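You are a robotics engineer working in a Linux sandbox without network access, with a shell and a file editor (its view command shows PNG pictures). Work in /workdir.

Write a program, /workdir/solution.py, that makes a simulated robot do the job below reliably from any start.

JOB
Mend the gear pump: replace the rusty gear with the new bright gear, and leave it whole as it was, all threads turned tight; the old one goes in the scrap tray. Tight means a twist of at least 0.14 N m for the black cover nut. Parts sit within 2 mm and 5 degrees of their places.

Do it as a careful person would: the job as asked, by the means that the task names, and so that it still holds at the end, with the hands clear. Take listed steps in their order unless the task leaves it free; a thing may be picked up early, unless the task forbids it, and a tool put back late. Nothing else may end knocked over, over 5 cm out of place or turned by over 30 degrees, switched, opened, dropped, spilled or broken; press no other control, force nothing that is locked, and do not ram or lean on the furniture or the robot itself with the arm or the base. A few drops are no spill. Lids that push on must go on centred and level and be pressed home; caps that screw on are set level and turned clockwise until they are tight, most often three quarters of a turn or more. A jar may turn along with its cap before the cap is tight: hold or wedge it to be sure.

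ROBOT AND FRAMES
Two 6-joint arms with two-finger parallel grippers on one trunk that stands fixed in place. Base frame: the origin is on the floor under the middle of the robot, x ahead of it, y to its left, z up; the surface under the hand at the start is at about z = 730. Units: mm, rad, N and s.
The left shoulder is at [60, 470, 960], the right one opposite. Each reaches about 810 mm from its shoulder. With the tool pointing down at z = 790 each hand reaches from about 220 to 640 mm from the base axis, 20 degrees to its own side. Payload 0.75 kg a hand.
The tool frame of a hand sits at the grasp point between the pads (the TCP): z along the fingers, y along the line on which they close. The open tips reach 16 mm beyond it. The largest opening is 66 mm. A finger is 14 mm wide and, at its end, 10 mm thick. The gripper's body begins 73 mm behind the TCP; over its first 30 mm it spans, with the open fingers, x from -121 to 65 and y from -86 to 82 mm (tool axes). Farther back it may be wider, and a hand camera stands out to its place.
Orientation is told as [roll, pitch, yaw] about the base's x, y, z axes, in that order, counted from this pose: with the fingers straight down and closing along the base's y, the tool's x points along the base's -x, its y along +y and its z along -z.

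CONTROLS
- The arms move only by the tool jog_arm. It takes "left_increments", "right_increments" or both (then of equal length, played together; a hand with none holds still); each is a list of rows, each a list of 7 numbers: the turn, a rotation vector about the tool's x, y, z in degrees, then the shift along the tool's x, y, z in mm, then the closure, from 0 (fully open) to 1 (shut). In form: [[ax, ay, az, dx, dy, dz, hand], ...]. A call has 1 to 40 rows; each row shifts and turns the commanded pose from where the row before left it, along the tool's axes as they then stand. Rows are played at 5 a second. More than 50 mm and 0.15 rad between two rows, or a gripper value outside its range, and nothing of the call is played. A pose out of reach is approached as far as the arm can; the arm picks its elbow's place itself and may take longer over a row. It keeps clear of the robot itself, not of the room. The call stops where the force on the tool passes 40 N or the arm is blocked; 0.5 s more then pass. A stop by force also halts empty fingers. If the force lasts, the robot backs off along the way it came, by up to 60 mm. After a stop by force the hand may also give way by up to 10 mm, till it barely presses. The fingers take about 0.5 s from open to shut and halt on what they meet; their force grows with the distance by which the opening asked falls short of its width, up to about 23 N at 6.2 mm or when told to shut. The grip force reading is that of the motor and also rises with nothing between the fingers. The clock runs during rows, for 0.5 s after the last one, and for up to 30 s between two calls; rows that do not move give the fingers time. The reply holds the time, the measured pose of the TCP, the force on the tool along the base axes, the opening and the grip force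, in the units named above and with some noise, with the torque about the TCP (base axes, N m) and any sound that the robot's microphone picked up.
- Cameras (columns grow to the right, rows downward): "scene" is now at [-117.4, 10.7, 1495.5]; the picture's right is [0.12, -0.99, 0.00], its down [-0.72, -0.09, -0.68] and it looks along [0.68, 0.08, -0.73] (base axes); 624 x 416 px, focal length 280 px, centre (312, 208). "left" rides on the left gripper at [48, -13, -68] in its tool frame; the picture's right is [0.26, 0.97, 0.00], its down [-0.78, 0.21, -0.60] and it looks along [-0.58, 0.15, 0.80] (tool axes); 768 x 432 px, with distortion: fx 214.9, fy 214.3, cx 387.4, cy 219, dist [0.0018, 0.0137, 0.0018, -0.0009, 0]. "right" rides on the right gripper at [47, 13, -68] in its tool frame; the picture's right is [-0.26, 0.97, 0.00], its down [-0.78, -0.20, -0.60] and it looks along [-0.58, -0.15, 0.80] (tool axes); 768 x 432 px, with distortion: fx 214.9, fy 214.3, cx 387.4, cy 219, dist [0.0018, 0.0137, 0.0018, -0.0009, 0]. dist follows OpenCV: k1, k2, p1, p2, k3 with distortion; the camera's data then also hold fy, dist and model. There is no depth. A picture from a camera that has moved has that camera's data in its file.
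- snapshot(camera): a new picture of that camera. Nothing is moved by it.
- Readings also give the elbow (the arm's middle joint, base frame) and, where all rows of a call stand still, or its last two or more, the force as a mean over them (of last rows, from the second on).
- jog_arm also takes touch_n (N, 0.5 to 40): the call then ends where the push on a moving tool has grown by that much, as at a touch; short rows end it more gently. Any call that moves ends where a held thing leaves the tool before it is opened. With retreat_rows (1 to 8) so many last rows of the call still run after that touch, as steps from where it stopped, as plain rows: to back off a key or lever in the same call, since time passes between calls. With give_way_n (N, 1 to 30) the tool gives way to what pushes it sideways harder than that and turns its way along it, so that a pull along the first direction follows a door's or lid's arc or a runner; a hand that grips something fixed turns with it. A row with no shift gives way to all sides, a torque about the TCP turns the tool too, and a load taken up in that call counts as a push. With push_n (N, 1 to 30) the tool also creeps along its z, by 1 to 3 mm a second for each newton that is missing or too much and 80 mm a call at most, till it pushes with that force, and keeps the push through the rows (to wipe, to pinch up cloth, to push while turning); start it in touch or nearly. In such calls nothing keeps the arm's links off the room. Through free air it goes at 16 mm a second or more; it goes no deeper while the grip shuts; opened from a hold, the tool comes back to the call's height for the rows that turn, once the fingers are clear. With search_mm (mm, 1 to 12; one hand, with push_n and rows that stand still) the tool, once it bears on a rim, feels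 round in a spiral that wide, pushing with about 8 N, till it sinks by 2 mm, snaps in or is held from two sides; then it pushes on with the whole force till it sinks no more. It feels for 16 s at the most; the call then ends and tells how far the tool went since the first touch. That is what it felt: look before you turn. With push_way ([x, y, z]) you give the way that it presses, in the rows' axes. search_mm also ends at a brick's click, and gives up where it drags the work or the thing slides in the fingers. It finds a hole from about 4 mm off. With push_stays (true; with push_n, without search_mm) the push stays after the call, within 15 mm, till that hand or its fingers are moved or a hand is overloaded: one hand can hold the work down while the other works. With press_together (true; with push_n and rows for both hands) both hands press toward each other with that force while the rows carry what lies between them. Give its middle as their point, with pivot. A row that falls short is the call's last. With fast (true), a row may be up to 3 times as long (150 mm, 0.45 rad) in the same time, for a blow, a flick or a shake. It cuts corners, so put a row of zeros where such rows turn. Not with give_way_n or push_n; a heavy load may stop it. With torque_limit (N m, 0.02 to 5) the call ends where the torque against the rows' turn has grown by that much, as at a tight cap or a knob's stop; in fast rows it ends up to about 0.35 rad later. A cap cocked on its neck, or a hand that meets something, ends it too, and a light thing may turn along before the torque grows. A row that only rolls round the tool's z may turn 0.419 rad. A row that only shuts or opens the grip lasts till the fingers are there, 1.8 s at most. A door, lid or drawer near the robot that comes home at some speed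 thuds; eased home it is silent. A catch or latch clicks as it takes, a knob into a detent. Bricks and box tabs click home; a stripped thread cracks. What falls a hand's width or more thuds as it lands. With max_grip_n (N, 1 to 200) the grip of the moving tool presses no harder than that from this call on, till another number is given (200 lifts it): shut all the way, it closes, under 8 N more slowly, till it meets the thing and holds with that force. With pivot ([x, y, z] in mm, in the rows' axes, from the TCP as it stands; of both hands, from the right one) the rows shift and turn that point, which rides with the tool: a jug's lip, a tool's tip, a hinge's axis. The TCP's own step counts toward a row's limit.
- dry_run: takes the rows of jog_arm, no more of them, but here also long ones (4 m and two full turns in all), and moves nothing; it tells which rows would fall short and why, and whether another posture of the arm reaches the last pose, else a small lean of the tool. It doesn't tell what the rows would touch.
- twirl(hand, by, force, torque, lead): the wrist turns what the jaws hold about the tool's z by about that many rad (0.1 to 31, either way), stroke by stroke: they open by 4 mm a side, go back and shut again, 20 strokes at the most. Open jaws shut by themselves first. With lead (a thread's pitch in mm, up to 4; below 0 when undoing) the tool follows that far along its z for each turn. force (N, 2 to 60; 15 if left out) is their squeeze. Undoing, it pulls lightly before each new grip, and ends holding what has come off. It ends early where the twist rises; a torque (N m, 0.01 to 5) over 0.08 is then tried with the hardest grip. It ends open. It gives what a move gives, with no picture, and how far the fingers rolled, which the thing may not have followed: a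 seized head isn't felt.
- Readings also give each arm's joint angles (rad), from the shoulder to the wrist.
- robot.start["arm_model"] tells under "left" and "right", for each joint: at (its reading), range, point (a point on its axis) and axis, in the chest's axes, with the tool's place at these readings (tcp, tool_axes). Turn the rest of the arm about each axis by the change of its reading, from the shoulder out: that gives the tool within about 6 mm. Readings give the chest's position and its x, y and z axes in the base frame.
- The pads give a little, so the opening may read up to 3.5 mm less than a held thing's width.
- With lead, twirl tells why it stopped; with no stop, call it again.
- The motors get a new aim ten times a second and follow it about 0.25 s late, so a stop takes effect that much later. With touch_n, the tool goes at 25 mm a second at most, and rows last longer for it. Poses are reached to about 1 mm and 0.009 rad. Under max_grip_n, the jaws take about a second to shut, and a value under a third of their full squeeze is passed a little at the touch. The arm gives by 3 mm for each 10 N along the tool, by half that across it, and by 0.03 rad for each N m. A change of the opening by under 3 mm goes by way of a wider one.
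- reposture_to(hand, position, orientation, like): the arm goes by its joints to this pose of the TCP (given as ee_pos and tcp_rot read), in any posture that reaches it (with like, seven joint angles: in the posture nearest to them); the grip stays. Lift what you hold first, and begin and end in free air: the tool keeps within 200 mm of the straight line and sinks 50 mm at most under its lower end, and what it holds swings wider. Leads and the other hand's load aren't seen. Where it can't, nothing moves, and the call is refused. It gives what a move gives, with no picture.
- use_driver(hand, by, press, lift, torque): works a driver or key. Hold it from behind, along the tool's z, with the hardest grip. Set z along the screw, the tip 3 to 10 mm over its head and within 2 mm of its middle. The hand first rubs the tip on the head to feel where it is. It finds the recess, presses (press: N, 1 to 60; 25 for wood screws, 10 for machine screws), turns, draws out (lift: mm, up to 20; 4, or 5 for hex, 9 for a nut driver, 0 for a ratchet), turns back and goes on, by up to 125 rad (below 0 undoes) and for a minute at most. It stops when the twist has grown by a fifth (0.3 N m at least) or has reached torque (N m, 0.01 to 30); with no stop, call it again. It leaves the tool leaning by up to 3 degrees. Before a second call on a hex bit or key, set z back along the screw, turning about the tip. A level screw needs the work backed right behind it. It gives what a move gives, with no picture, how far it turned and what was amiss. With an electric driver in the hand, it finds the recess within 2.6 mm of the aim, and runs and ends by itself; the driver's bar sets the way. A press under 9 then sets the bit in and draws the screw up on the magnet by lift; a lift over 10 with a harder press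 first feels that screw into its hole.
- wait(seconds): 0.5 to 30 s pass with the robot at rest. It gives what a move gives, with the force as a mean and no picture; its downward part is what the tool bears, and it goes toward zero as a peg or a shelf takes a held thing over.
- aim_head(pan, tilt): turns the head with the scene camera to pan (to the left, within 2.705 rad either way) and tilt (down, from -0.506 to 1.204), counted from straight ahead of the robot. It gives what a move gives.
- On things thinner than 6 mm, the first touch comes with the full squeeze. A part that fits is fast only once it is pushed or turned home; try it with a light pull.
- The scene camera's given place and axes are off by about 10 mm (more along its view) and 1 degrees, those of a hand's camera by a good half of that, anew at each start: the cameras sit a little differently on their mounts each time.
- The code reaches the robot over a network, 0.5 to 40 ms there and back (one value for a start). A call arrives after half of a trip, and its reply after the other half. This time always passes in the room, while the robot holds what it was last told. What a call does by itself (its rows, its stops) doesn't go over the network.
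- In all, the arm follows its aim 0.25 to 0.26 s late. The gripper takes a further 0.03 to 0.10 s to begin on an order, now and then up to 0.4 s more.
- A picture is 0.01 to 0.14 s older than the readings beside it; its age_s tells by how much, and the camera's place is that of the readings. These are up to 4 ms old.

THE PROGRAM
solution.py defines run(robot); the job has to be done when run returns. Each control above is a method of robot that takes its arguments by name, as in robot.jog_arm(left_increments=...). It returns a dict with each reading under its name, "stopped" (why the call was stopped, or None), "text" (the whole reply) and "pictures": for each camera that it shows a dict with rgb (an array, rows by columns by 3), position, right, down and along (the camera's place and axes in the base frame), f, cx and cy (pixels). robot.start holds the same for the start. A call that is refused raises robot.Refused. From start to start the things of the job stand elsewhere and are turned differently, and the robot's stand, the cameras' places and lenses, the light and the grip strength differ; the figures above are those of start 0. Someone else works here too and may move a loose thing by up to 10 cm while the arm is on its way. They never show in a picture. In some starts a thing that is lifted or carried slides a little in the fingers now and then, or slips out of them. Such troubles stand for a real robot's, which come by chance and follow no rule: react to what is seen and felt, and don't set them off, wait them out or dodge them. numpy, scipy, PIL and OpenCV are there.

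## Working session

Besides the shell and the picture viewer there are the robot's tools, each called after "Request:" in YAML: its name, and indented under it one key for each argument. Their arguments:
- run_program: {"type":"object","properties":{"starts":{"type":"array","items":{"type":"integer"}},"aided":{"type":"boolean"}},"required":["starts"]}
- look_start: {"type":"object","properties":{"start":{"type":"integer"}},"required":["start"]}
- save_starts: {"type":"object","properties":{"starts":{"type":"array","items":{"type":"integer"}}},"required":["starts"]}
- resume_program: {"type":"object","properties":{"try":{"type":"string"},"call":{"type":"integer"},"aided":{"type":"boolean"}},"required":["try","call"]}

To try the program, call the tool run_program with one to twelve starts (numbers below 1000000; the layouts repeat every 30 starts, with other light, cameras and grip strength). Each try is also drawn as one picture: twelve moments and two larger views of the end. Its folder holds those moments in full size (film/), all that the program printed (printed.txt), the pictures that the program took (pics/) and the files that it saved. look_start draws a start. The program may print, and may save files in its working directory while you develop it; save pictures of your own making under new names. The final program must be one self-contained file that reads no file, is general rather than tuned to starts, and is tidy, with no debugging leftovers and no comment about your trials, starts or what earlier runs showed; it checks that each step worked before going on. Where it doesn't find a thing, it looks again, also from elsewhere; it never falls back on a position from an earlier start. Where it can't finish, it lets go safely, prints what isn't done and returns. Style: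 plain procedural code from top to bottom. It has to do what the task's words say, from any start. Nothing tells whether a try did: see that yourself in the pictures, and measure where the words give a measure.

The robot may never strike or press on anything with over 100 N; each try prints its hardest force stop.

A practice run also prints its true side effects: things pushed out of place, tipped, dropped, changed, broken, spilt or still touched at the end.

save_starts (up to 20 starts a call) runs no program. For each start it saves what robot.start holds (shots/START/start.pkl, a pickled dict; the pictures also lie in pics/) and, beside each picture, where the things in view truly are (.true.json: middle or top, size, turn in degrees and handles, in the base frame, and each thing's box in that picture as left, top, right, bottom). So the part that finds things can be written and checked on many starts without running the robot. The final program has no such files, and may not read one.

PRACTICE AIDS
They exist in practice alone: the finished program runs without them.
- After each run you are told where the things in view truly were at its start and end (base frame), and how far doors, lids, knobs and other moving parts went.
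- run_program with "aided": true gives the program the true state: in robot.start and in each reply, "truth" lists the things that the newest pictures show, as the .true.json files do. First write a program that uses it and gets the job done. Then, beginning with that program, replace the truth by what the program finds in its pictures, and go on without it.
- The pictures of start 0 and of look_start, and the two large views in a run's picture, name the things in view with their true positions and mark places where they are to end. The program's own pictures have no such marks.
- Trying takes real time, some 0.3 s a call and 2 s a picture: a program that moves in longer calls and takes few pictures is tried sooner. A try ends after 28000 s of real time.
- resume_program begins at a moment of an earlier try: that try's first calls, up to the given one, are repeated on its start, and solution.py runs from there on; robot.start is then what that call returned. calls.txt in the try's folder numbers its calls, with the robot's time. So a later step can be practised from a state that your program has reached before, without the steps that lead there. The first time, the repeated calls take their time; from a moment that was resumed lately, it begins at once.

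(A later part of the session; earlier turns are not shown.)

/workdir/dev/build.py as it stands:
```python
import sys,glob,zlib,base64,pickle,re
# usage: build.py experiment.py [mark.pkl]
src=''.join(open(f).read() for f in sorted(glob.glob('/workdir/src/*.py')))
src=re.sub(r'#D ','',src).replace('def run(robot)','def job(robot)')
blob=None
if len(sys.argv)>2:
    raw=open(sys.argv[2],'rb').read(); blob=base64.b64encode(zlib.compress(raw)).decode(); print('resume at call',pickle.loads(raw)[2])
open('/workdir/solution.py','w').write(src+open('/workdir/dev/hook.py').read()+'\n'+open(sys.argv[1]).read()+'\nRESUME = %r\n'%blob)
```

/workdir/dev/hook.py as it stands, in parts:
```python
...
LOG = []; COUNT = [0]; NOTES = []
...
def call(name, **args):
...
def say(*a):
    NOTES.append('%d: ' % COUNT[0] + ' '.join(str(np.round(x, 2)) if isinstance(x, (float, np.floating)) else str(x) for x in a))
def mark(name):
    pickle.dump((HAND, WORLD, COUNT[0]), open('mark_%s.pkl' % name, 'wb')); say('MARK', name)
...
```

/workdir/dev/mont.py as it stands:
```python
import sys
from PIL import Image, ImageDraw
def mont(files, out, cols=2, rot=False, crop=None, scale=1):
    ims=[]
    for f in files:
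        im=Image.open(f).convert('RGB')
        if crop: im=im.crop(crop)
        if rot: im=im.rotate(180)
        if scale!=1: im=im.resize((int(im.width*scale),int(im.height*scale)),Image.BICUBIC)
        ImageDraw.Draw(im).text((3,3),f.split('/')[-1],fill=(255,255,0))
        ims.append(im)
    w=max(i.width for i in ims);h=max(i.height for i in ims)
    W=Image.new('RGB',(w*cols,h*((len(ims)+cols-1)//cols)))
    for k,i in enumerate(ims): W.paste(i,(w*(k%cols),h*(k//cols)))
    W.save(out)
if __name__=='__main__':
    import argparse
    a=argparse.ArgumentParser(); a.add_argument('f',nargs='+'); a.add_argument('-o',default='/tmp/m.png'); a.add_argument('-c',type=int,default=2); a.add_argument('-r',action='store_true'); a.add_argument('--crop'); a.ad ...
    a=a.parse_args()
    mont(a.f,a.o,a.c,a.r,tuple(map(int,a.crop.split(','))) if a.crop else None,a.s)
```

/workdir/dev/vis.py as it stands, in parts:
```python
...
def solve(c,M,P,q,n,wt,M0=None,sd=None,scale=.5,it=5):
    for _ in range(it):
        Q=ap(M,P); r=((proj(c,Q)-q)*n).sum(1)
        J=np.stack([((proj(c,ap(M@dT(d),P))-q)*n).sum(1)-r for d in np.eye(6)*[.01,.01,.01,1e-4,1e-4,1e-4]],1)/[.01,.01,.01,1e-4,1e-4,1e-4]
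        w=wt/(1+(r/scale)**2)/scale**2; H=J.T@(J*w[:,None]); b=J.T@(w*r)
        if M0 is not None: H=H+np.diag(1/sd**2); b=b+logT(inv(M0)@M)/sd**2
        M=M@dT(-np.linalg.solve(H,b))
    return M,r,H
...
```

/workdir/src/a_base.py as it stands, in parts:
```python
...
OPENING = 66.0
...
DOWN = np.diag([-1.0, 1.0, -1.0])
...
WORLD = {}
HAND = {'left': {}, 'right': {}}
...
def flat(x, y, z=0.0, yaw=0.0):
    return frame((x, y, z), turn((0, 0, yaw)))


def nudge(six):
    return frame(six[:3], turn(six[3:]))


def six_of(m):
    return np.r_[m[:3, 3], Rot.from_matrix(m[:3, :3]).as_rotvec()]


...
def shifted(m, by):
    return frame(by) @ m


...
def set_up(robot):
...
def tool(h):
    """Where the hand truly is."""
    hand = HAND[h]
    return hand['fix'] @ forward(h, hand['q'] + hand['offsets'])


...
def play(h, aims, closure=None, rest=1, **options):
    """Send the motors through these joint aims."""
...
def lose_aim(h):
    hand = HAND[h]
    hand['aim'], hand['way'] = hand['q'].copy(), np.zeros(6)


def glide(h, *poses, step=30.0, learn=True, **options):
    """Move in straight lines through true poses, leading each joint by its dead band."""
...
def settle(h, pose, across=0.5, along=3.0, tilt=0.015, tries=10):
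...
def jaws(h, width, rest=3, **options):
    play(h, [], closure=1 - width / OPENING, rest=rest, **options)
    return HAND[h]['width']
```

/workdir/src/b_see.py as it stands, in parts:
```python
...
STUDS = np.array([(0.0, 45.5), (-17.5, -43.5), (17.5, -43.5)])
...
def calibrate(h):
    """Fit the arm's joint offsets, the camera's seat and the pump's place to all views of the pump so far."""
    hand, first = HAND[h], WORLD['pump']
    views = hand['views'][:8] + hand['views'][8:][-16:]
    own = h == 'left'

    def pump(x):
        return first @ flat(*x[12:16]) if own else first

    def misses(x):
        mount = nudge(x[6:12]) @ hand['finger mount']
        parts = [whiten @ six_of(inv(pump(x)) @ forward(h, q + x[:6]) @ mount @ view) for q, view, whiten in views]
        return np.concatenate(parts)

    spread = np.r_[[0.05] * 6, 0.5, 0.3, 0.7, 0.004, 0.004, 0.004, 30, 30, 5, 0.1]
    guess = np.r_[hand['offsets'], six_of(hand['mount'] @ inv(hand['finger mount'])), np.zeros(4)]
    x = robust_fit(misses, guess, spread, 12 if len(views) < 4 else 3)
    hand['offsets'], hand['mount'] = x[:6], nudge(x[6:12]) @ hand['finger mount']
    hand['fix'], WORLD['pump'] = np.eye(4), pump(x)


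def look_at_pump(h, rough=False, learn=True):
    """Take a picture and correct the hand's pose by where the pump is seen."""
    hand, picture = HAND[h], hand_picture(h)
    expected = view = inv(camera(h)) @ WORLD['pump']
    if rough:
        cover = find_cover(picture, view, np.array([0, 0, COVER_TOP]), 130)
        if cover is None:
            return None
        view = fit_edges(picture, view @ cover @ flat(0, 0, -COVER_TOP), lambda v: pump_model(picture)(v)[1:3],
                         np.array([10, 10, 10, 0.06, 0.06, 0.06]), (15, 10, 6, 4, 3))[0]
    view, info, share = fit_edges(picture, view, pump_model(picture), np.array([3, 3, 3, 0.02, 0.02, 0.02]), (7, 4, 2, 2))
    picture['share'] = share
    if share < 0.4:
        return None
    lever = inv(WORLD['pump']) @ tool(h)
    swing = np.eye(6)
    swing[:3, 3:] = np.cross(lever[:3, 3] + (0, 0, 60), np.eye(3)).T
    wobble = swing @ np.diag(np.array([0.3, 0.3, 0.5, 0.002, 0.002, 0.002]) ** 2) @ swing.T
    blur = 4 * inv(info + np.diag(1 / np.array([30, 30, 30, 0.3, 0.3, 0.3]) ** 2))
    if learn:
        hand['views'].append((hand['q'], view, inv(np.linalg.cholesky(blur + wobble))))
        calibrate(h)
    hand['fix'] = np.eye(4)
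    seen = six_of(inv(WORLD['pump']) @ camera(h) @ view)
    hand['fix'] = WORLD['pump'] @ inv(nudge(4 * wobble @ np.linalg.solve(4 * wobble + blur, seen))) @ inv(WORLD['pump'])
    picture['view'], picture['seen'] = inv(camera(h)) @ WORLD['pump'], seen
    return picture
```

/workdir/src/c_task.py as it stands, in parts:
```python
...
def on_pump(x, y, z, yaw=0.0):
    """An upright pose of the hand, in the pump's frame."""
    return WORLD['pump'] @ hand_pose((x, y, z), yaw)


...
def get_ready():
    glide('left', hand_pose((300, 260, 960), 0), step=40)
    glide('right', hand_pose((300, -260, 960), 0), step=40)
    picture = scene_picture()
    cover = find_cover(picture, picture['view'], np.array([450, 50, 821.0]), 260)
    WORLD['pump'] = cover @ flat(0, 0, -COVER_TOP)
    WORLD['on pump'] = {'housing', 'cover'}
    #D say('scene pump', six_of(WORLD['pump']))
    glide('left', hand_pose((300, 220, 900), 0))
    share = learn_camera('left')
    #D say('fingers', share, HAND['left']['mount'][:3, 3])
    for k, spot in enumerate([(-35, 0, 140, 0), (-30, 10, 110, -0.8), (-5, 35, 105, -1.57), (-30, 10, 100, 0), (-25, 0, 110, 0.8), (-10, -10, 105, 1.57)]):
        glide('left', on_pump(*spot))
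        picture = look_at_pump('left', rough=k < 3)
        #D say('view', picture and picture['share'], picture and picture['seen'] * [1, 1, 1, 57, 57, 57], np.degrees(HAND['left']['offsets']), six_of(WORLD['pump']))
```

```bash
cd /workdir && cat runs/009_start0/notes.txt; cat runs/009_start1/notes.txt
```

```text
3: scene pump [440.2   89.14 777.3    0.     0.     0.03]
10: fingers 0.8 [ 56.38  -9.63 -75.69]
12: view 0.94 [ 0.01  0.    0.    0.   -0.01  0.  ] [-1.41 -0.15  0.18  1.61  0.51  0.02] [429.41  76.01 777.09   0.     0.     0.04]
14: view 0.95 [ 0.11  0.57 -0.45  0.15  0.01  0.06] [-0.76  0.11 -0.43  1.8   0.81 -0.28] [425.89  70.5  777.46   0.     0.     0.02]
16: view 0.91 [ 0.04 -0.08  0.57  0.01 -0.03 -0.03] [-0.64  0.42 -0.75  1.82  0.91 -1.92] [424.96  68.17 776.79   0.     0.    -0.01]
18: view 0.95 [-0.1  -0.01 -0.6   0.03  0.08 -0.04] [-0.31  0.19 -0.35  1.79  0.7  -1.76] [422.16  66.83 776.43   0.     0.    -0.01]
20: view 0.87 [ 0.16  0.15  0.29  0.01 -0.01 -0.04] [-0.15  0.49 -0.67  1.78  0.71 -1.7 ] [421.85  65.11 775.5    0.     0.    -0.02]
22: view 0.85 [ 0.05  0.4   0.09 -0.08  0.07  0.03] [ 0.02 -0.07  0.43  1.73  0.19 -1.11] [419.12  66.69 775.05   0.     0.    -0.01]
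22: MARK ready
23: glide [ 0.86  0.38 -1.24  0.13  0.24 -0.16] [ -1.67 -14.34   4.1    1.46  -5.02   0.19]
24: settle True [ 0.29 -0.48 -0.68  0.13  0.24 -0.16]
25: look 0.85 [-0.5  -0.09 -0.47 -0.02  0.16 -0.03] [-0.39 -0.15 -0.89  0.14  0.35 -0.57]
25: settle True [-0.39 -0.15 -0.89  0.14  0.35 -0.57]
26: look 0.85 [-0.36 -0.13 -0.39 -0.02  0.14 -0.03] [-0.96  0.09 -0.05  0.14  0.34 -0.64]
27: glide [-0.06 -2.3  -1.93  0.1   0.15 -0.18] [ -1.67 -11.33   4.1    1.46  -3.72   0.19]
36: settle True [ 0.16  0.27 -2.25 -0.42 -0.15  0.28]
37: look 0.86 [-0.02 -0.24  0.4   0.    0.12  0.1 ] [-0.13  0.25 -0.44 -0.42 -0.15  0.47]
37: settle True [-0.13  0.25 -0.44 -0.42 -0.15  0.47]
38: look 0.87 [-0.07 -0.12  0.36  0.    0.1   0.09] [-0.46  0.5   0.11 -0.42 -0.15  0.49]
39: glide [-0.28 -1.65  2.73 -0.46 -0.09 -0.01] [ -1.4  -12.53   3.61   1.46  -4.24   0.26]
40: settle True [-0.38  0.34  0.46 -0.46 -0.09  0.05]
41: look 0.89 [-0.18 -0.01 -0.09 -0.02 -0.08 -0.05] [ 0.12 -0.83 -2.18 -0.46 -0.23 -0.  ]
44: settle True [ 0.19  0.05  2.52 -0.13 -0.19 -0.14]
45: look 0.9 [ 0.5  -0.06 -0.07 -0.1  -0.1   0.  ] [ 1.    0.18  2.6  -0.2  -0.26 -0.21]
46: glide [ 0.61 -0.09  1.71 -0.43  0.05  0.14] [ -1.4  -12.53   4.73   1.46  -5.52   0.26]
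47: settle True [ 0.48  0.09  0.59 -0.34  0.12  0.31]
48: look 0.86 [-0.15 -0.21  0.33 -0.06 -0.12 -0.05] [-0.4  -0.13  0.7  -0.32  0.14  0.38]
48: settle True [-0.4  -0.13  0.7  -0.32  0.14  0.38]
49: look 0.87 [-0.13 -0.15  0.06 -0.05 -0.07 -0.07] [-0.41 -0.08  0.14 -0.32  0.18  0.43]
50: glide [ 0.87  0.21  1.55 -0.14  0.03  0.18] [ -2.01 -12.39   2.91   1.46  -4.28   0.56]
53: settle True [-0.1  -0.45  1.   -0.53 -0.3   0.17]
54: look 0.75 [ 0.22  0.05 -0.75  0.02  0.04 -0.06] [ 0.44 -0.38 -1.13 -0.47 -0.24  0.19]
54: settle True [ 0.44 -0.38 -1.13 -0.47 -0.24  0.19]
55: look 0.75 [ 0.15  0.1  -0.61  0.02  0.05 -0.04] [ 0.58 -0.42 -2.14 -0.47 -0.22  0.17]
56: glide [-0.71  1.22 -2.36  0.09  0.17  0.06] [ -2.01 -12.39   8.08   1.46  -7.06   0.56]
58: settle True [-0.28  0.14  1.56  0.1  -0.11 -0.35]
59: look 0.78 [ 0.13 -0.03  0.38 -0.02  0.04  0.01] [-0.33  0.15  3.03  0.06 -0.1  -0.31]
68: settle True [-0.22  0.3   0.69 -0.03  0.19 -0.01]
69: look 0.79 [ 0.24  0.07  0.12 -0.02  0.03  0.05] [-0.12  0.46  0.84 -0.03  0.16 -0.01]
69: [-0.08  0.01 -0.    0.05 -0.21  0.01]
69: MARK end
3: scene pump [415.   87.  777.3   0.    0.    0. ]
10: fingers 0.82 [ 40.68 -10.01 -52.93]
12: view 0.93 [ 0.01  0.    0.    0.   -0.01 -0.  ] [-1.3  -0.52  0.6   2.33  1.13  0.81] [421.24  70.36 776.86   0.     0.    -0.05]
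14: view 0.86 [ 0.21  0.09  0.13  0.    0.02 -0.08] [-0.22  0.56 -0.91  2.38  1.43  3.74] [418.65  61.74 775.29   0.     0.    -0.02]
16: view 0.85 [-0.04  0.11  0.24  0.05  0.01 -0.01] [-0.05  0.85 -1.15  2.49  1.35  4.26] [417.96  60.02 774.11   0.     0.    -0.01]
18: view 0.9 [-0.12  0.09 -0.42  0.01  0.07 -0.01] [-0.01  0.65 -0.76  2.45  1.16  4.31] [417.15  60.7  773.76   0.     0.    -0.01]
20: view 0.81 [-0.33 -0.26  0.46 -0.04  0.06 -0.03] [-0.03  0.95 -1.2   2.42  1.32  4.16] [418.1   59.76 773.43   0.     0.    -0.02]
22: view 0.93 [-0.07  0.03 -0.03 -0.24 -0.09 -0.1 ] [-0.01  0.29  0.11  2.41  0.69  4.21] [415.64  62.35 772.69   0.     0.    -0.02]
22: MARK ready
23: glide [ 0.18 -0.09 -3.72  0.25  0.28  0.08] [  0.01 -11.83   1.39   0.97  -2.01   0.23]
24: settle True [-0.45 -0.31 -2.32  0.6   0.26  0.09]
25: look 0.77 [-0.07 -0.11  0.54 -0.02  0.03  0.03] [-0.37 -0.9  -1.48  0.73  0.3   0.25]
28: settle True [ 0.03  0.45 -0.87  0.71  0.8   0.11]
29: look 0.78 [-0.07  0.04 -0.01  0.15 -0.06  0.05] [-0.17  0.71 -1.2   0.83  0.75  0.07]
30: glide [ 0.3  -0.17  1.31  0.09 -0.28 -0.03] [  0.01 -12.51   1.39   0.97  -2.01   0.23]
30: settle True [ 0.3  -0.17  1.31  0.09 -0.28 -0.03]
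31: look 0.81 [-0.18 -0.03  0.07  0.14  0.01  0.13] [-0.01  0.02  1.53  0.1  -0.2   0.05]
31: settle True [-0.01  0.02  1.53  0.1  -0.2   0.05]
32: look 0.81 [-0.32  0.2   0.33  0.14 -0.02  0.16] [-0.49  0.59  1.01  0.11 -0.21  0.06]
33: glide [ 1.33 -0.65  1.69 -0.12  0.05 -0.1 ] [ -0.55 -11.21  -2.79   0.97   0.52  -0.93]
37: settle True [-0.15 -0.18 -1.78 -0.53 -0.54 -0.18]
38: look 0.8 [-0.11  0.11  0.1  -0.19  0.08 -0.07] [ 0.73 -0.39 -1.02 -0.77 -0.51 -0.49]
39: settle True [ 0.41  0.03 -0.77 -0.72 -0.47 -0.49]
40: look 0.83 [-0.38  0.31 -0.83 -0.01  0.1  -0.04] [ 0.69 -0.62 -2.26 -0.6  -0.44 -0.56]
41: glide [-1.08  0.55 -2.4   0.01 -0.2  -0.08] [ -0.55 -11.21   2.56   0.97  -3.92  -0.93]
45: settle True [-0.27 -0.29  1.31  0.07  0.19  0.09]
46: look 0.83 [-0.31  0.46 -0.2  -0.01  0.13 -0.02] [ 0.02 -0.59  0.91  0.06  0.23  0.07]
47: settle True [-0.29 -0.17  0.32  0.16  0.3   0.07]
48: look 0.82 [ 0.03  0.01 -0.05 -0.06  0.04 -0.01] [-0.07 -0.65  0.36  0.09  0.21  0.03]
49: glide [-0.12 -0.19  3.78 -0.08 -0.21  0.09] [ -0.24 -13.05   2.36   0.97  -2.91  -0.12]
52: settle True [ 0.28 -0.39  1.53 -0.5  -0.41  0.15]
53: look 0.77 [-0.06 -0.24  0.08 -0.06 -0.15 -0.09] [-0.27 -0.7   1.93 -0.53 -0.56  0.14]
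59: settle True [-0.48  0.17  0.09 -0.37 -0.58  0.31]
60: look 0.79 [ 0.38 -0.3   0.33 -0.15 -0.15  0.04] [-0.06  0.33  1.04 -0.43 -0.61  0.43]
61: glide [ 0.15 -0.44  0.46 -0.16 -0.23 -0.16] [ -0.24 -13.05   4.25   0.97  -5.    -0.12]
61: settle True [ 0.15 -0.44  0.46 -0.16 -0.23 -0.16]
62: look 0.81 [ 0.43  0.24  0.19 -0.02 -0.16  0.03] [ 0.31  0.01  0.76 -0.04 -0.26 -0.22]
62: settle True [ 0.31  0.01  0.76 -0.04 -0.26 -0.22]
63: look 0.81 [ 0.52  0.06  0.48  0.02 -0.1   0.03] [ 0.42 -0.12  1.63 -0.01 -0.21 -0.25]
63: [-0.2  -0.11 -0.03  0.   -0.14 -0.03]
63: MARK end
```

```bash
cd /workdir && sed -i 's/0.004, 0.004, 0.004, 30, 30, 5, 0.1\]/0.004, 0.004, 0.004, 30, 30, 1.5, 0.1]/' src/b_see.py && python3 - <<'E'
b=open('/workdir/src/b_see.py').read()
b=b.replace('''        return first @ flat(*x[12:16]) if own else first''','''        return flat(*(WORLD['pump guess'] + x[12:16])) if own else first''')
b=b.replace('''    guess = np.r_[hand['offsets'], six_of(hand['mount'] @ inv(hand['finger mount'])), np.zeros(4)]''','''    guess = np.r_[hand['offsets'], six_of(hand['mount'] @ inv(hand['finger mount'])),
                  six_of(first)[[0, 1, 2, 5]] - WORLD['pump guess']]''')
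b=b.replace("def look_at_pump(h, rough=False, learn=True)","def look_at_pump(h, rough=False, learn=False)")
b=b.replace("nudge(4 * wobble @ np.linalg.solve(4 * wobble + blur, seen))","nudge(2 * wobble @ np.linalg.solve(2 * wobble + blur, seen))")
open('/workdir/src/b_see.py','w').write(b)
c=open('/workdir/src/c_task.py').read()
c=c.replace("    WORLD['on pump'] =","    WORLD['pump guess'] = six_of(WORLD['pump'])[[0, 1, 2, 5]]\n    WORLD['on pump'] =")
c=c.replace("look_at_pump('left', rough=k < 3)","look_at_pump('left', rough=k < 3, learn=True)")
c=c.replace("[(-35, 0, 140, 0), (-30, 10, 110, -0.8), (-5, 35, 105, -1.57), (-30, 10, 100, 0), (-25, 0, 110, 0.8), (-10, -10, 105, 1.57)]","[(-35, 0, 140, 0), (-60, 60, 110, -0.8), (-5, 60, 105, -1.57), (-70, 10, 90, 0), (-10, 30, 90, 0.2), (-25, -20, 100, 0.8), (0, -30, 95, 1.57), (0, -20, 90, -0.4)]")
open('/workdir/src/c_task.py','w').write(c)
E
cat >> dev/hook.py <<'E'
U=np.array([1,1,1,57.3,57.3,57.3])
def rel(h='left'):
    m=inv(WORLD['pump'])@tool(h); return np.r_[m[:3,3],np.degrees(Rot.from_matrix(m[:3,:3]@DOWN).as_rotvec())]
def truth(*names):
    for e in LOG[::-1]:
        if e['reply'].get('truth'):
            t=e['reply']['truth']; t=t['things'] if isinstance(t,dict) else t
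            return [(x['name'],x.get('centre'),x.get('yaw'),x.get('tilt')) for x in t if any(n in x['name'] for n in names)]
E
cat > dev/e6.py <<'E'
def main(robot):
    set_up(robot)
    get_ready()
    mark('ready')
    h='left'
    goal=on_pump(*STUDS[0],78,0)
    glide(h,goal,step=15,closure=1-26/66); look_at_pump(h); settle(h,goal); say(rel())
    goal=on_pump(*STUDS[0],63,0)
    glide(h,goal,step=5); p=look_at_pump(h); say(rel(),p['seen']*U); settle(h,goal,along=1.5); p=look_at_pump(h); say(rel(),p['seen']*U)
    mark('atnut')
    jaws(h,0); p=look_at_pump(h); say('shut',HAND[h]['width'],rel(),p['seen']*U)
    for i in range(4):
        r=call('twirl',hand=h,by=-6.28,lead=-1.25,force=23); say(r['text'].split('truth')[0][-400:],r['stopped'])
        p=look_at_pump(h); say('tw',HAND[h]['width'],rel(),p and p['seen']*U,truth('nut'))
    mark('end')
E
python3 dev/build.py dev/e6.py && python3 -c "import solution"
```

```text
(no output)
```

Request:
run_program:
  starts: [0]
  aided: true

```text
start 0: the program ran to its end; ended at 234 s after 55 calls; force stops 0; side effects: none; picture: runs/010_start0/film.png
truly, at the start (base frame, mm): bright gear middle [484.0, -128.0, 764.0], turned -99.0 degrees; blue gear housing middle [425.0, 70.0, 792.0], turned -90.0 degrees; gold pump cover middle [425.0, 70.0, 814.0], turned -90.0 degrees; black cover nut middle [425.0, 116.0, 827.0], turned -90.0 degrees; black cover nut middle [407.0, 27.0, 827.0], turned -90.0 degrees; black cover nut middle [442.0, 27.0, 827.0], turned -90.0 degrees; scrap tray top [334.0, -110.0, 734.0], turned 162.0 degrees; yellow nut driver middle [495.0, 230.0, 804.0], turned -90.0 degrees; scrap tray middle [334.0, -110.0, 744.0], turned 162.0 degrees; forged piston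 middle [315.0, -341.0, 791.0], turned -90.0 degrees; gear carton middle [484.0, -128.0, 740.0], turned -99.0 degrees; black guide plate middle [293.0, 478.0, 764.0], turned -90.0 degrees
truly, at the end (base frame, mm): bright gear middle [484.0, -128.0, 764.0], turned -99.0 degrees; blue gear housing middle [425.0, 70.0, 792.0], turned -90.0 degrees; gold pump cover middle [425.0, 70.0, 814.0], turned -90.0 degrees; black cover nut middle [425.0, 116.0, 832.0], turned -111.0 degrees; black cover nut middle [407.0, 27.0, 827.0], turned -90.0 degrees; black cover nut middle [442.0, 27.0, 827.0], turned -90.0 degrees; scrap tray top [334.0, -110.0, 734.0], turned 162.0 degrees; yellow nut driver middle [495.0, 230.0, 804.0], turned -90.0 degrees; forged piston middle [315.0, -341.0, 791.0], turned -90.0 degrees; gear pump leaflet middle [688.0, 103.0, 863.0], turned -81.0 degrees; scrap tray middle [334.0, -110.0, 744.0], turned 162.0 degrees; gear carton middle [484.0, -128.0, 740.0], turned -99.0 degrees; red pin button middle [315.0, -447.0, 747.0], turned 90.0 degrees; steel wrist pin middle [315.0, -495.0, 769.0], turned 90.0 degrees; black guide plate middle [293.0, 478.0, 764.0], turned -90.0 degrees
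calls 55 cpu 5
```

```bash
cd /workdir && grep -v '^left\|^right\|^chest\|^head' runs/010_start0/notes.txt; python3 dev/rl.py 010 26 100; tail -12 runs/010_start0/calls.txt
```

```text
3: scene pump [440.2   89.14 777.3    0.     0.     0.03]
10: fingers 0.82 [ 56.33  -9.58 -75.61]
12: view 0.93 [ 0.01  0.    0.    0.   -0.01  0.  ] [-1.37 -0.21  0.16  1.64  0.56  0.  ] [429.51  76.5  777.28   0.     0.     0.04]
14: view 0.97 [ 0.15  0.13 -0.57  0.14 -0.    0.02] [-1.52 -0.11 -0.01  1.82  0.6  -0.9 ] [430.37  76.2  776.9    0.     0.     0.02]
16: view 0.93 [ 0.05 -0.25  0.78 -0.03 -0.03 -0.06] [-1.63  0.2  -0.44  1.78  0.75 -1.44] [431.34  75.48 776.85   0.     0.     0.01]
18: view 0.96 [ 0.74  0.05 -0.04 -0.05  0.04  0.04] [-1.57  0.38 -0.65  1.76  0.8  -1.15] [431.87  74.91 776.46   0.     0.     0.02]
20: view 0.92 [-0.86 -0.08 -0.91  0.    0.16 -0.01] [-1.59  0.23 -0.52  1.75  0.81 -1.23] [431.47  75.21 776.79   0.     0.     0.02]
22: view 0.86 [ 0.17  0.12 -0.01 -0.1  -0.   -0.01] [-1.57  0.26 -0.53  1.76  0.82 -1.14] [431.38  75.27 776.64   0.     0.     0.02]
24: view 0.95 [-0.15 -0.32 -0.07 -0.1   0.01 -0.09] [-1.58  0.3  -0.61  1.73  0.9  -1.19] [431.45  75.3  776.7    0.     0.     0.02]
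26: view 0.87 [-0.43  0.36 -0.33  0.04  0.07 -0.  ] [-1.58  0.05 -0.24  1.73  0.77 -1.2 ] [430.77  76.14 776.93   0.     0.     0.02]
26: MARK ready
32: [-0.43 45.46 75.14  0.35  0.13 -0.02]
34: [-0.71 45.27 64.14  0.11  0.06 -0.09] [ 0.14  0.25  0.03 -0.05  0.01  0.06]
45: [ 0.55 46.45 62.29 -0.06  0.12  0.17] [-0.22 -0.13  0.33 -0.04  0.05  0.  ]
45: MARK atnut
47: shut 12.4 [ 0.44 45.58 62.25 -0.22  0.15  0.2 ] [ 0.25 -0.37  0.46 -0.12  0.02  0.04]
48: 0, -0.3]
fingers rolled: -6.283
strokes: 4 None
49: tw 61.1 [ 0.1  45.9  64.92  0.48 -0.03 46.06] [-0.29 -0.58 -0.05  0.11  0.17  0.07] [('black cover nut', [425.0, 116.0, 828.0], -104.0, 0), ('black cover nut', [442.0, 27.0, 827.0], -90.0, 0), ('yellow nut driver', [495.0, 230.0, 804.0], -90.0, 0)]
50: 0.5, 0.0]
fingers rolled: -6.283
strokes: 4 None
51: tw 40.4 [  1.07  44.45  64.79   1.22  -0.08 112.96] [-0.41  0.4  -0.87  0.02 -0.44 -0.06] [('black cover nut', [425.0, 116.0, 829.0], -114.0, 0), ('black cover nut', [407.0, 27.0, 827.0], -90.0, 0), ('black cover nut', [442.0, 27.0, 827.0], -90.0, 0), ('yellow nut driver', [495.0, 230.0, 804.0], -90.0, 0)]
52: .5, 0.5]
fingers rolled: -6.283
strokes: 4 None
53: tw 64.3 [  0.75  44.24  66.26   0.14   0.67 -69.24] [-0.29  0.28  0.48  0.13  0.15 -0.07] [('black cover nut', [425.0, 116.0, 831.0], -99.0, 0), ('black cover nut', [407.0, 27.0, 827.0], -90.0, 0), ('black cover nut', [442.0, 27.0, 827.0], -90.0, 0), ('yellow nut driver', [495.0, 230.0, 804.0], -90.0, 0)]
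54: .4, -1.2]
fingers rolled: -6.283
strokes: 4 None
55: tw 20.9 [  1.54  46.74  64.66   1.69  -0.16 119.63] [-0.61 -1.28 -1.61  0.98 -1.31 -0.11] [('black cover nut', [425.0, 116.0, 832.0], -111.0, 0), ('black cover nut', [407.0, 27.0, 827.0], -90.0, 0), ('black cover nut', [442.0, 27.0, 827.0], -90.0, 0), ('yellow nut driver', [495.0, 230.0, 804.0], -90.0, 0)]
55: MARK end
26 snap left
27 jog_a glide 6 P [428.  123.3 858.6] [-0.2  0.1  0.9] F [6.8, -7.9, -0.7] T [0.1, 0.09, 0.0] w 25.8 0.1   
28 snap left
29 jog_a trim 2 P [430.4 122.1 859.4] [-0.5 -0.5  1. ] F [-6.8, 6.5, 0.5] T [-0.1, -0.04, -0.02] w 25.8 0.0   
30 jog_a trim 2 P [429.9 122.3 852.7] [ 0.3 -0.2  1. ] F [-7.1, 6.8, -0.2] T [-0.1, -0.1, 0.02] w 25.8 0.1   
31 jog_a trim 2 P [430.  121.1 853.3] [ 0.1 -0.2  1. ] F [-6.1, 5.6, -0.1] T [0.01, -0.05, 0.0] w 25.8 0.0   
32 jog_a trim 2 P [429.5 121.6 852.1] [0.3 0.1 1. ] F [-6.0, 6.8, 0.5] T [-0.1, -0.09, 0.03] w 25.8 0.1   
33 jog_a glide 4 P [429.8 121.8 841.2] [ 0.1 -0.   1. ] F [1.5, -2.4, 2.3] T [0.11, 0.07, 0.01] w 25.8 0.1   
34 snap left
35 jog_a trim 2 P [429.6 122.4 840.5] [0.2 0.1 0.9] F [1.1, -1.8, 2.8] T [0.14, 0.08, -0.05] w 25.8 0.0   
36 jog_a trim 2 P [429.3 121.4 839.7] [-0.  -0.1  1. ] F [2.1, -2.2, 2.5] T [0.05, 0.13, 0.0] w 25.8 0.1   
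37 jog_a trim 2 P [428.6 122.  838.1] [0.2 0.1 1. ] F [-2.0, 0.6, 1.0] T [0.0, 0.08, -0.01] w 25.8 0.1   
38 jog_a trim 2 P [430.7 123.7 839. ] [0.1 0.2 1. ] F [-5.6, 5.1, -1.0] T [-0.09, -0.13, 0.0] w 25.8 0.1   
39 jog_a trim 2 P [431.3 121.7 839. ] [-0.3 -0.2  1. ] F [-1.2, 1.1, 1.1] T [0.15, 0.06, -0.03] w 25.8 0.0   
40 jog_a trim 2 P [429.3 120.8 839. ] [-0.1 -0.   1. ] F [-3.2, 2.5, 0.2] T [-0.1, -0.05, 0.01] w 25.8 0.1   
41 jog_a trim 2 P [429.3 120.8 839. ] [-0.1 -0.   1. ] F [-1.8, 1.1, 0.0] T [-0.09, -0.05, 0.01] w 25.8 0.1   
42 jog_a trim 2 P [429.8 120.4 839.5] [-0.2 -0.1  1. ] F [-3.0, 3.4, 0.5] T [-0.09, -0.06, 0.01] w 25.8 0.1   
43 jog_a trim 2 P [430.5 122.5 839.5] [-0.   0.1  1.1] F [-4.6, 4.1, 0.9] T [-0.18, -0.11, -0.02] w 25.8 0.1   
44 jog_a trim 2 P [430.2 122.2 839.5] [-0.1  0.2  1.1] F [-0.5, 1.3, 0.9] T [0.05, -0.01, -0.01] w 25.8 0.0   
45 snap left
46 jog_a jaws 3 P [430.8 121.6 839.3] [-0.3  0.1  1.3] F [-1.5, 0.6, 0.8] T [0.05, 0.03, -0.02] w 12.4 23.2   
47 snap left
48 twirl run 0 P [429.7 121.7 841.5] [ 0.6  0.1 47.1] F [0.9, -0.7, -0.1] T [-0.02, 0.02, 0.04] w 61.1 0.0 {'hand': 'left', 'by': -6.28, 'lead': -1.25, 'force': 23}  ['fingers rolled: -6.283', 'strokes: 4']
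49 snap left
50 twirl run 0 P [430.6 121.4 841.1] [  1.   -0.4 113.9] F [2.3, -1.7, 1.0] T [0.02, 0.05, -0.03] w 40.4 0.0 {'hand': 'left', 'by': -6.28, 'lead': -1.25, 'force': 23}  ['fingers rolled: -6.283', 'strokes: 4']
51 snap left
52 twirl run 0 P [431.2 120.3 844.3] [ -0.    1.  -68.2] F [-1.6, 2.3, -0.2] T [-0.08, -0.17, -0.01] w 64.3 0.0 {'hand': 'left', 'by': -6.28, 'lead': -1.25, 'force': 23}  ['fingers rolled: -6.283', 'strokes: 4']
53 snap left
54 twirl run 0 P [430.3 121.7 840.2] [  0.9  -0.7 120.6] F [-0.6, 0.0, 0.3] T [-0.11, 0.01, 0.04] w 20.9 0.1 {'hand': 'left', 'by': -6.28, 'lead': -1.25, 'force': 23}  ['fingers rolled: -6.283', 'strokes: 4']
55 snap left
44 51.3 s jog_arm
45 51.3 s snapshot
46 52.8 s jog_arm
47 52.8 s snapshot
48 99.1 s twirl
49 99.2 s snapshot
50 145.2 s twirl
51 145.2 s snapshot
52 199.3 s twirl
53 199.4 s snapshot
54 234.0 s twirl
55 234.0 s snapshot
```

```bash
cd /workdir && cat > dev/e7.py <<'E'
def main(robot):
    h='left'
    for i in range(7):
        r=call('twirl',hand=h,by=-6.28,lead=-1.25,force=23); t=[l for l in r['text'].split('\n') if not l.startswith(('left','right','chest','head','time','truth'))]; say(t,r['stopped'])
        p=look_at_pump(h); say('tw',HAND[h]['width'],rel(),p and p['seen']*U,truth('nut')[:1])
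        if HAND[h]['squeeze']>3 or len(t)>2: break
    mark('end')
E
python3 dev/build.py dev/e7.py runs/010_start0/mark_end.pkl
```

```text
resume at call 55
```

Request:
resume_program:
  try: "010_start0"
  call: 54
  aided: true

```text
start 0: the program ran to its end; ended at 322 s after 6 calls; force stops 0; side effects: none; picture: runs/011_start0/film.png
truly, at the start (base frame, mm): bright gear middle [484.0, -128.0, 764.0], turned -99.0 degrees; blue gear housing middle [425.0, 70.0, 792.0], turned -90.0 degrees; gold pump cover middle [425.0, 70.0, 814.0], turned -90.0 degrees; black cover nut middle [425.0, 116.0, 827.0], turned -90.0 degrees; black cover nut middle [407.0, 27.0, 827.0], turned -90.0 degrees; black cover nut middle [442.0, 27.0, 827.0], turned -90.0 degrees; scrap tray top [334.0, -110.0, 734.0], turned 162.0 degrees; yellow nut driver middle [495.0, 230.0, 804.0], turned -90.0 degrees; scrap tray middle [334.0, -110.0, 744.0], turned 162.0 degrees; forged piston middle [315.0, -341.0, 791.0], turned -90.0 degrees; gear carton middle [484.0, -128.0, 740.0], turned -99.0 degrees; black guide plate middle [293.0, 478.0, 764.0], turned -90.0 degrees
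truly, at the end (base frame, mm): bright gear middle [484.0, -128.0, 764.0], turned -99.0 degrees; blue gear housing middle [425.0, 70.0, 792.0], turned -90.0 degrees; gold pump cover middle [425.0, 70.0, 814.0], turned -90.0 degrees; black cover nut middle [453.0, 234.0, 735.0], turned -32.0 degrees; black cover nut middle [407.0, 27.0, 827.0], turned -90.0 degrees; black cover nut middle [442.0, 27.0, 827.0], turned -90.0 degrees; scrap tray top [334.0, -110.0, 734.0], turned 162.0 degrees; yellow nut driver middle [495.0, 230.0, 804.0], turned -90.0 degrees; forged piston middle [315.0, -341.0, 791.0], turned -90.0 degrees; gear pump leaflet middle [688.0, 103.0, 863.0], turned -81.0 degrees; scrap tray middle [334.0, -110.0, 744.0], turned 162.0 degrees; gear carton middle [484.0, -128.0, 740.0], turned -99.0 degrees; red pin button middle [315.0, -447.0, 747.0], turned 90.0 degrees; steel wrist pin middle [315.0, -495.0, 769.0], turned 90.0 degrees; black guide plate middle [293.0, 478.0, 764.0], turned -90.0 degrees
calls 61 cpu 0
```

```bash
cd /workdir; ls runs; cat runs/011*/notes.txt; tail -5 runs/011*/calls.txt
```

```text
002_start1
004_start0
005_start0
006_start0
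006_start1
006_start2
007_start0
008_start0
008_start1
009_start0
009_start1
010_start0
011_start0
56: ['fingers rolled: -6.283', 'strokes: 3'] None
57: tw 21.3 [ 0.38 45.79 61.49  1.13 -0.27 74.29] [-0.16  0.33  0.32  0.7   0.38  0.15] [('black cover nut', [425.0, 116.0, 833.0], -75.0, 0)]
58: ['fingers rolled: -6.283', 'strokes: 3'] None
59: tw 21.3 [ 0.19 46.29 62.41  1.23 -0.17 73.42] [-0.14 -0.1   0.52  0.41  0.39  0.14] [('black cover nut', [425.0, 116.0, 834.0], -76.0, 0)]
60: ['fingers rolled: -3.665', 'strokes: 2', 'stopped: the grip shut on nothing'] the grip shut on nothing
61: tw 7.0 [  0.16  46.08  61.57   0.29   0.91 -77.19] [-0.58 -0.34  0.01  0.11  0.16 -0.11] [('black cover nut', [453.0, 234.0, 735.0], -32.0, 180)]
61: MARK end
56 255.1 s snapshot
57 286.6 s twirl
58 286.7 s snapshot
59 322.4 s twirl
60 322.4 s snapshot
```

```bash
cd /workdir && ls runs/011_start0/pics runs/011_start0/film | tr '\n' ' '; python3 dev/mont.py runs/010_start0/pics/*_left.png -c 1 -s 1 -o /tmp/x.png >/dev/null; python3 dev/mont.py $(ls runs/010_start0/pics/*_left.png | tail -6 | sed -n '1p;2p;6p') $(ls runs/011_start0/pics/*_left.png | tail -3) -c 3 -s 3 --crop 300,90,470,250 -o /tmp/a.png
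```

```text
runs/011_start0/film: 00_0s.png 01_5s.png 02_19s.png 03_25s.png 04_39s.png 05_44s.png 06_103s.png 07_138s.png 08_224s.png 09_255s.png 10_322s.png 11_322s.png  runs/011_start0/pics: 070_left.json 070_left.png 073_left.json 073_left.png 076_left.json 076_left.png 
```

View /tmp/a.png

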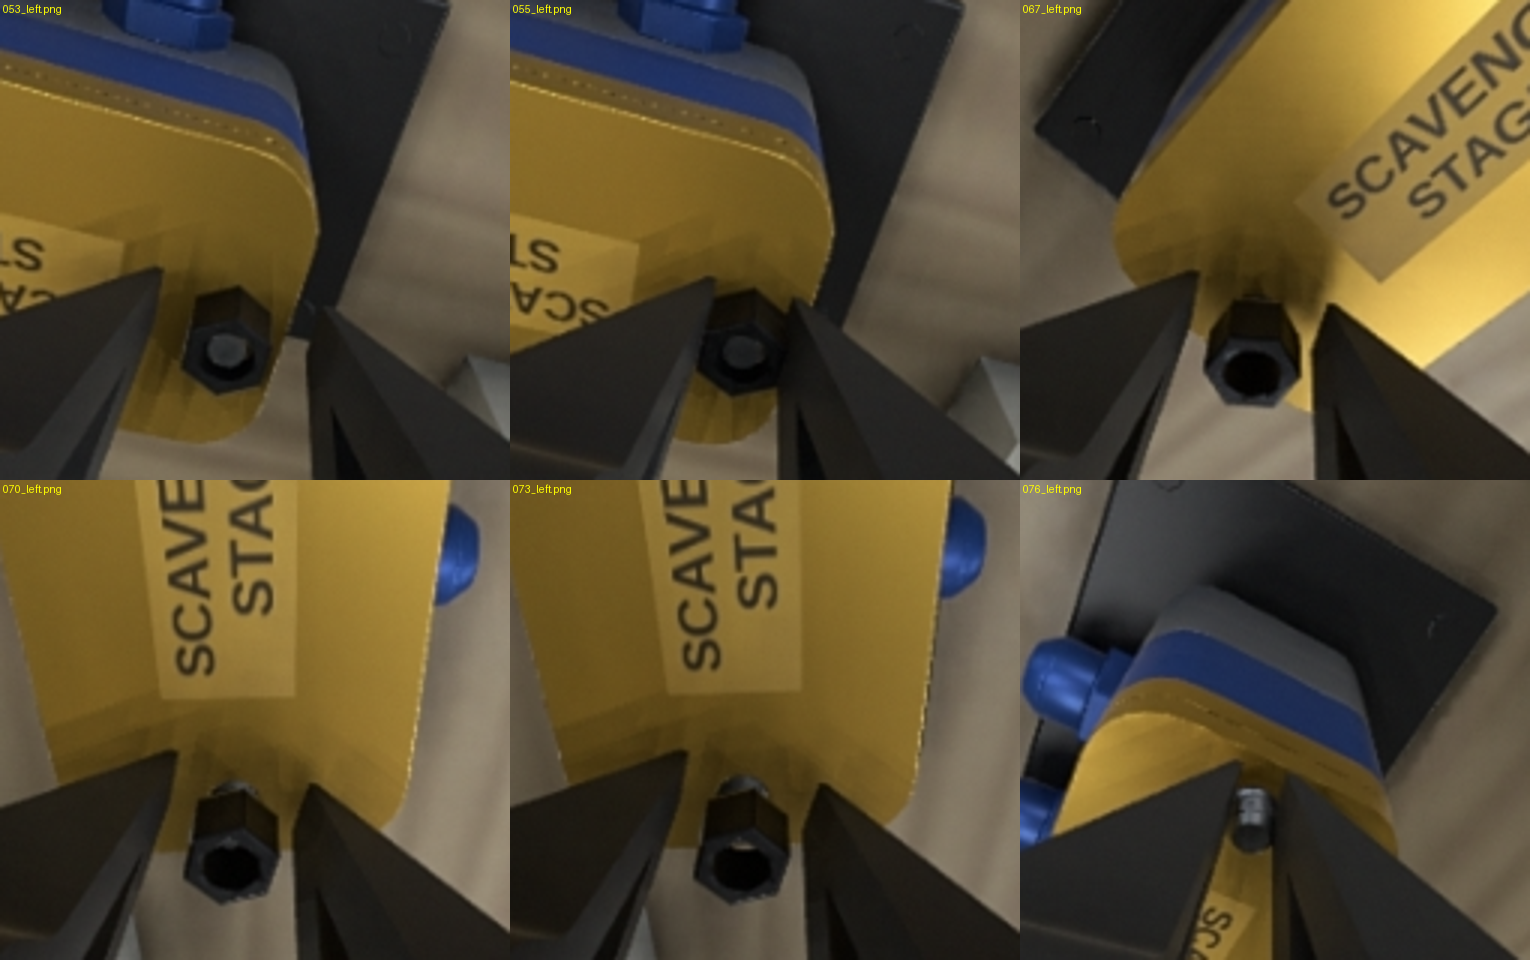

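```bash
cd /workdir && cat >> src/a_base.py <<'E'

def roll(h, angle, width=None, pace=0.4, **options):
    """Set the jaws, then turn the wrist alone by this angle, counter-clockwise as seen from above."""
    hand, rows = HAND[h], []
    if width is not None:
        hand['closure'] = float(1 - width / OPENING)
        rows = [[0, 0, 0, 0, 0, 0, hand['closure']]] * 2
    count = int(abs(angle) / pace) + 1
    rows = rows + [[0, 0, float(-np.degrees(angle) / count), 0, 0, 0, hand['closure']]] * count
    stopped = call('jog_arm', **{h + '_increments': rows + [[0, 0, 0, 0, 0, 0, hand['closure']]]}, **options)['stopped']
    if stopped:
        lose_aim(h)
    else:
        hand['aim'] = hand['aim'] + np.r_[np.zeros(5), angle * wrist_sense(h)]
        hand['way'] = np.r_[hand['way'][:5], np.sign(angle) * wrist_sense(h)]
    return stopped


def wrist_sense(h):
    return -np.sign(HAND[h]['axes'][5] @ HAND[h]['rest'][:3, 2])

E
cat > dev/e8.py <<'E'
def main(robot):
    h='left'
    roll(h,-np.pi); p=look_at_pump(h); say('back',rel(),p['seen']*U,HAND[h]['q'])
    for i in range(9):
        roll(h,np.radians(300),0); p=look_at_pump(h); say('turned',i,HAND[h]['width'],rel(),p and p['seen']*U,truth('nut')[:1])
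        if i>=5:
            mark('s%d'%i)
            z=rel()[2]; aim=HAND[h]['aim'].copy(); way=HAND[h]['way'].copy()
            glide(h,shifted(tool(h),(0,0,6)),learn=False); p=look_at_pump(h); say('pull',HAND[h]['width'],rel(),p and p['seen']*U,truth('nut')[:1])
            if rel()[2]>z+4: break
            play(h,[aim]); HAND[h]['way']=way
        roll(h,-np.radians(300),21); p=look_at_pump(h); say('back',HAND[h]['width'],rel(),p and p['seen']*U,truth('nut')[:1])
    mark('end')
E
python3 dev/build.py dev/e8.py runs/010_start0/mark_atnut.pkl
```

```text
resume at call 45
```

Request:
resume_program:
  try: "010_start0"
  call: 44
  aided: true

```text
start 0: the program ran to its end; ended at 130 s after 40 calls; force stops 0; side effects: pump nut is still touched; picture: runs/012_start0/film.png
truly, at the start (base frame, mm): bright gear middle [484.0, -128.0, 764.0], turned -99.0 degrees; blue gear housing middle [425.0, 70.0, 792.0], turned -90.0 degrees; gold pump cover middle [425.0, 70.0, 814.0], turned -90.0 degrees; black cover nut middle [425.0, 116.0, 827.0], turned -90.0 degrees; black cover nut middle [407.0, 27.0, 827.0], turned -90.0 degrees; black cover nut middle [442.0, 27.0, 827.0], turned -90.0 degrees; scrap tray top [334.0, -110.0, 734.0], turned 162.0 degrees; yellow nut driver middle [495.0, 230.0, 804.0], turned -90.0 degrees; scrap tray middle [334.0, -110.0, 744.0], turned 162.0 degrees; forged piston middle [315.0, -341.0, 791.0], turned -90.0 degrees; gear carton middle [484.0, -128.0, 740.0], turned -99.0 degrees; black guide plate middle [293.0, 478.0, 764.0], turned -90.0 degrees
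truly, at the end (base frame, mm): bright gear middle [484.0, -128.0, 764.0], turned -99.0 degrees; blue gear housing middle [425.0, 70.0, 792.0], turned -90.0 degrees; gold pump cover middle [425.0, 70.0, 814.0], turned -90.0 degrees; black cover nut middle [426.0, 115.0, 845.0], turned 150.0 degrees; black cover nut middle [407.0, 27.0, 827.0], turned -90.0 degrees; black cover nut middle [442.0, 27.0, 827.0], turned -90.0 degrees; scrap tray top [334.0, -110.0, 734.0], turned 162.0 degrees; yellow nut driver middle [495.0, 230.0, 804.0], turned -90.0 degrees; forged piston middle [315.0, -341.0, 791.0], turned -90.0 degrees; gear pump leaflet middle [688.0, 103.0, 863.0], turned -81.0 degrees; scrap tray middle [334.0, -110.0, 744.0], turned 162.0 degrees; gear carton middle [484.0, -128.0, 740.0], turned -99.0 degrees; red pin button middle [315.0, -447.0, 747.0], turned 90.0 degrees; steel wrist pin middle [315.0, -495.0, 769.0], turned 90.0 degrees; black guide plate middle [293.0, 478.0, 764.0], turned -90.0 degrees
calls 85 cpu 3
```

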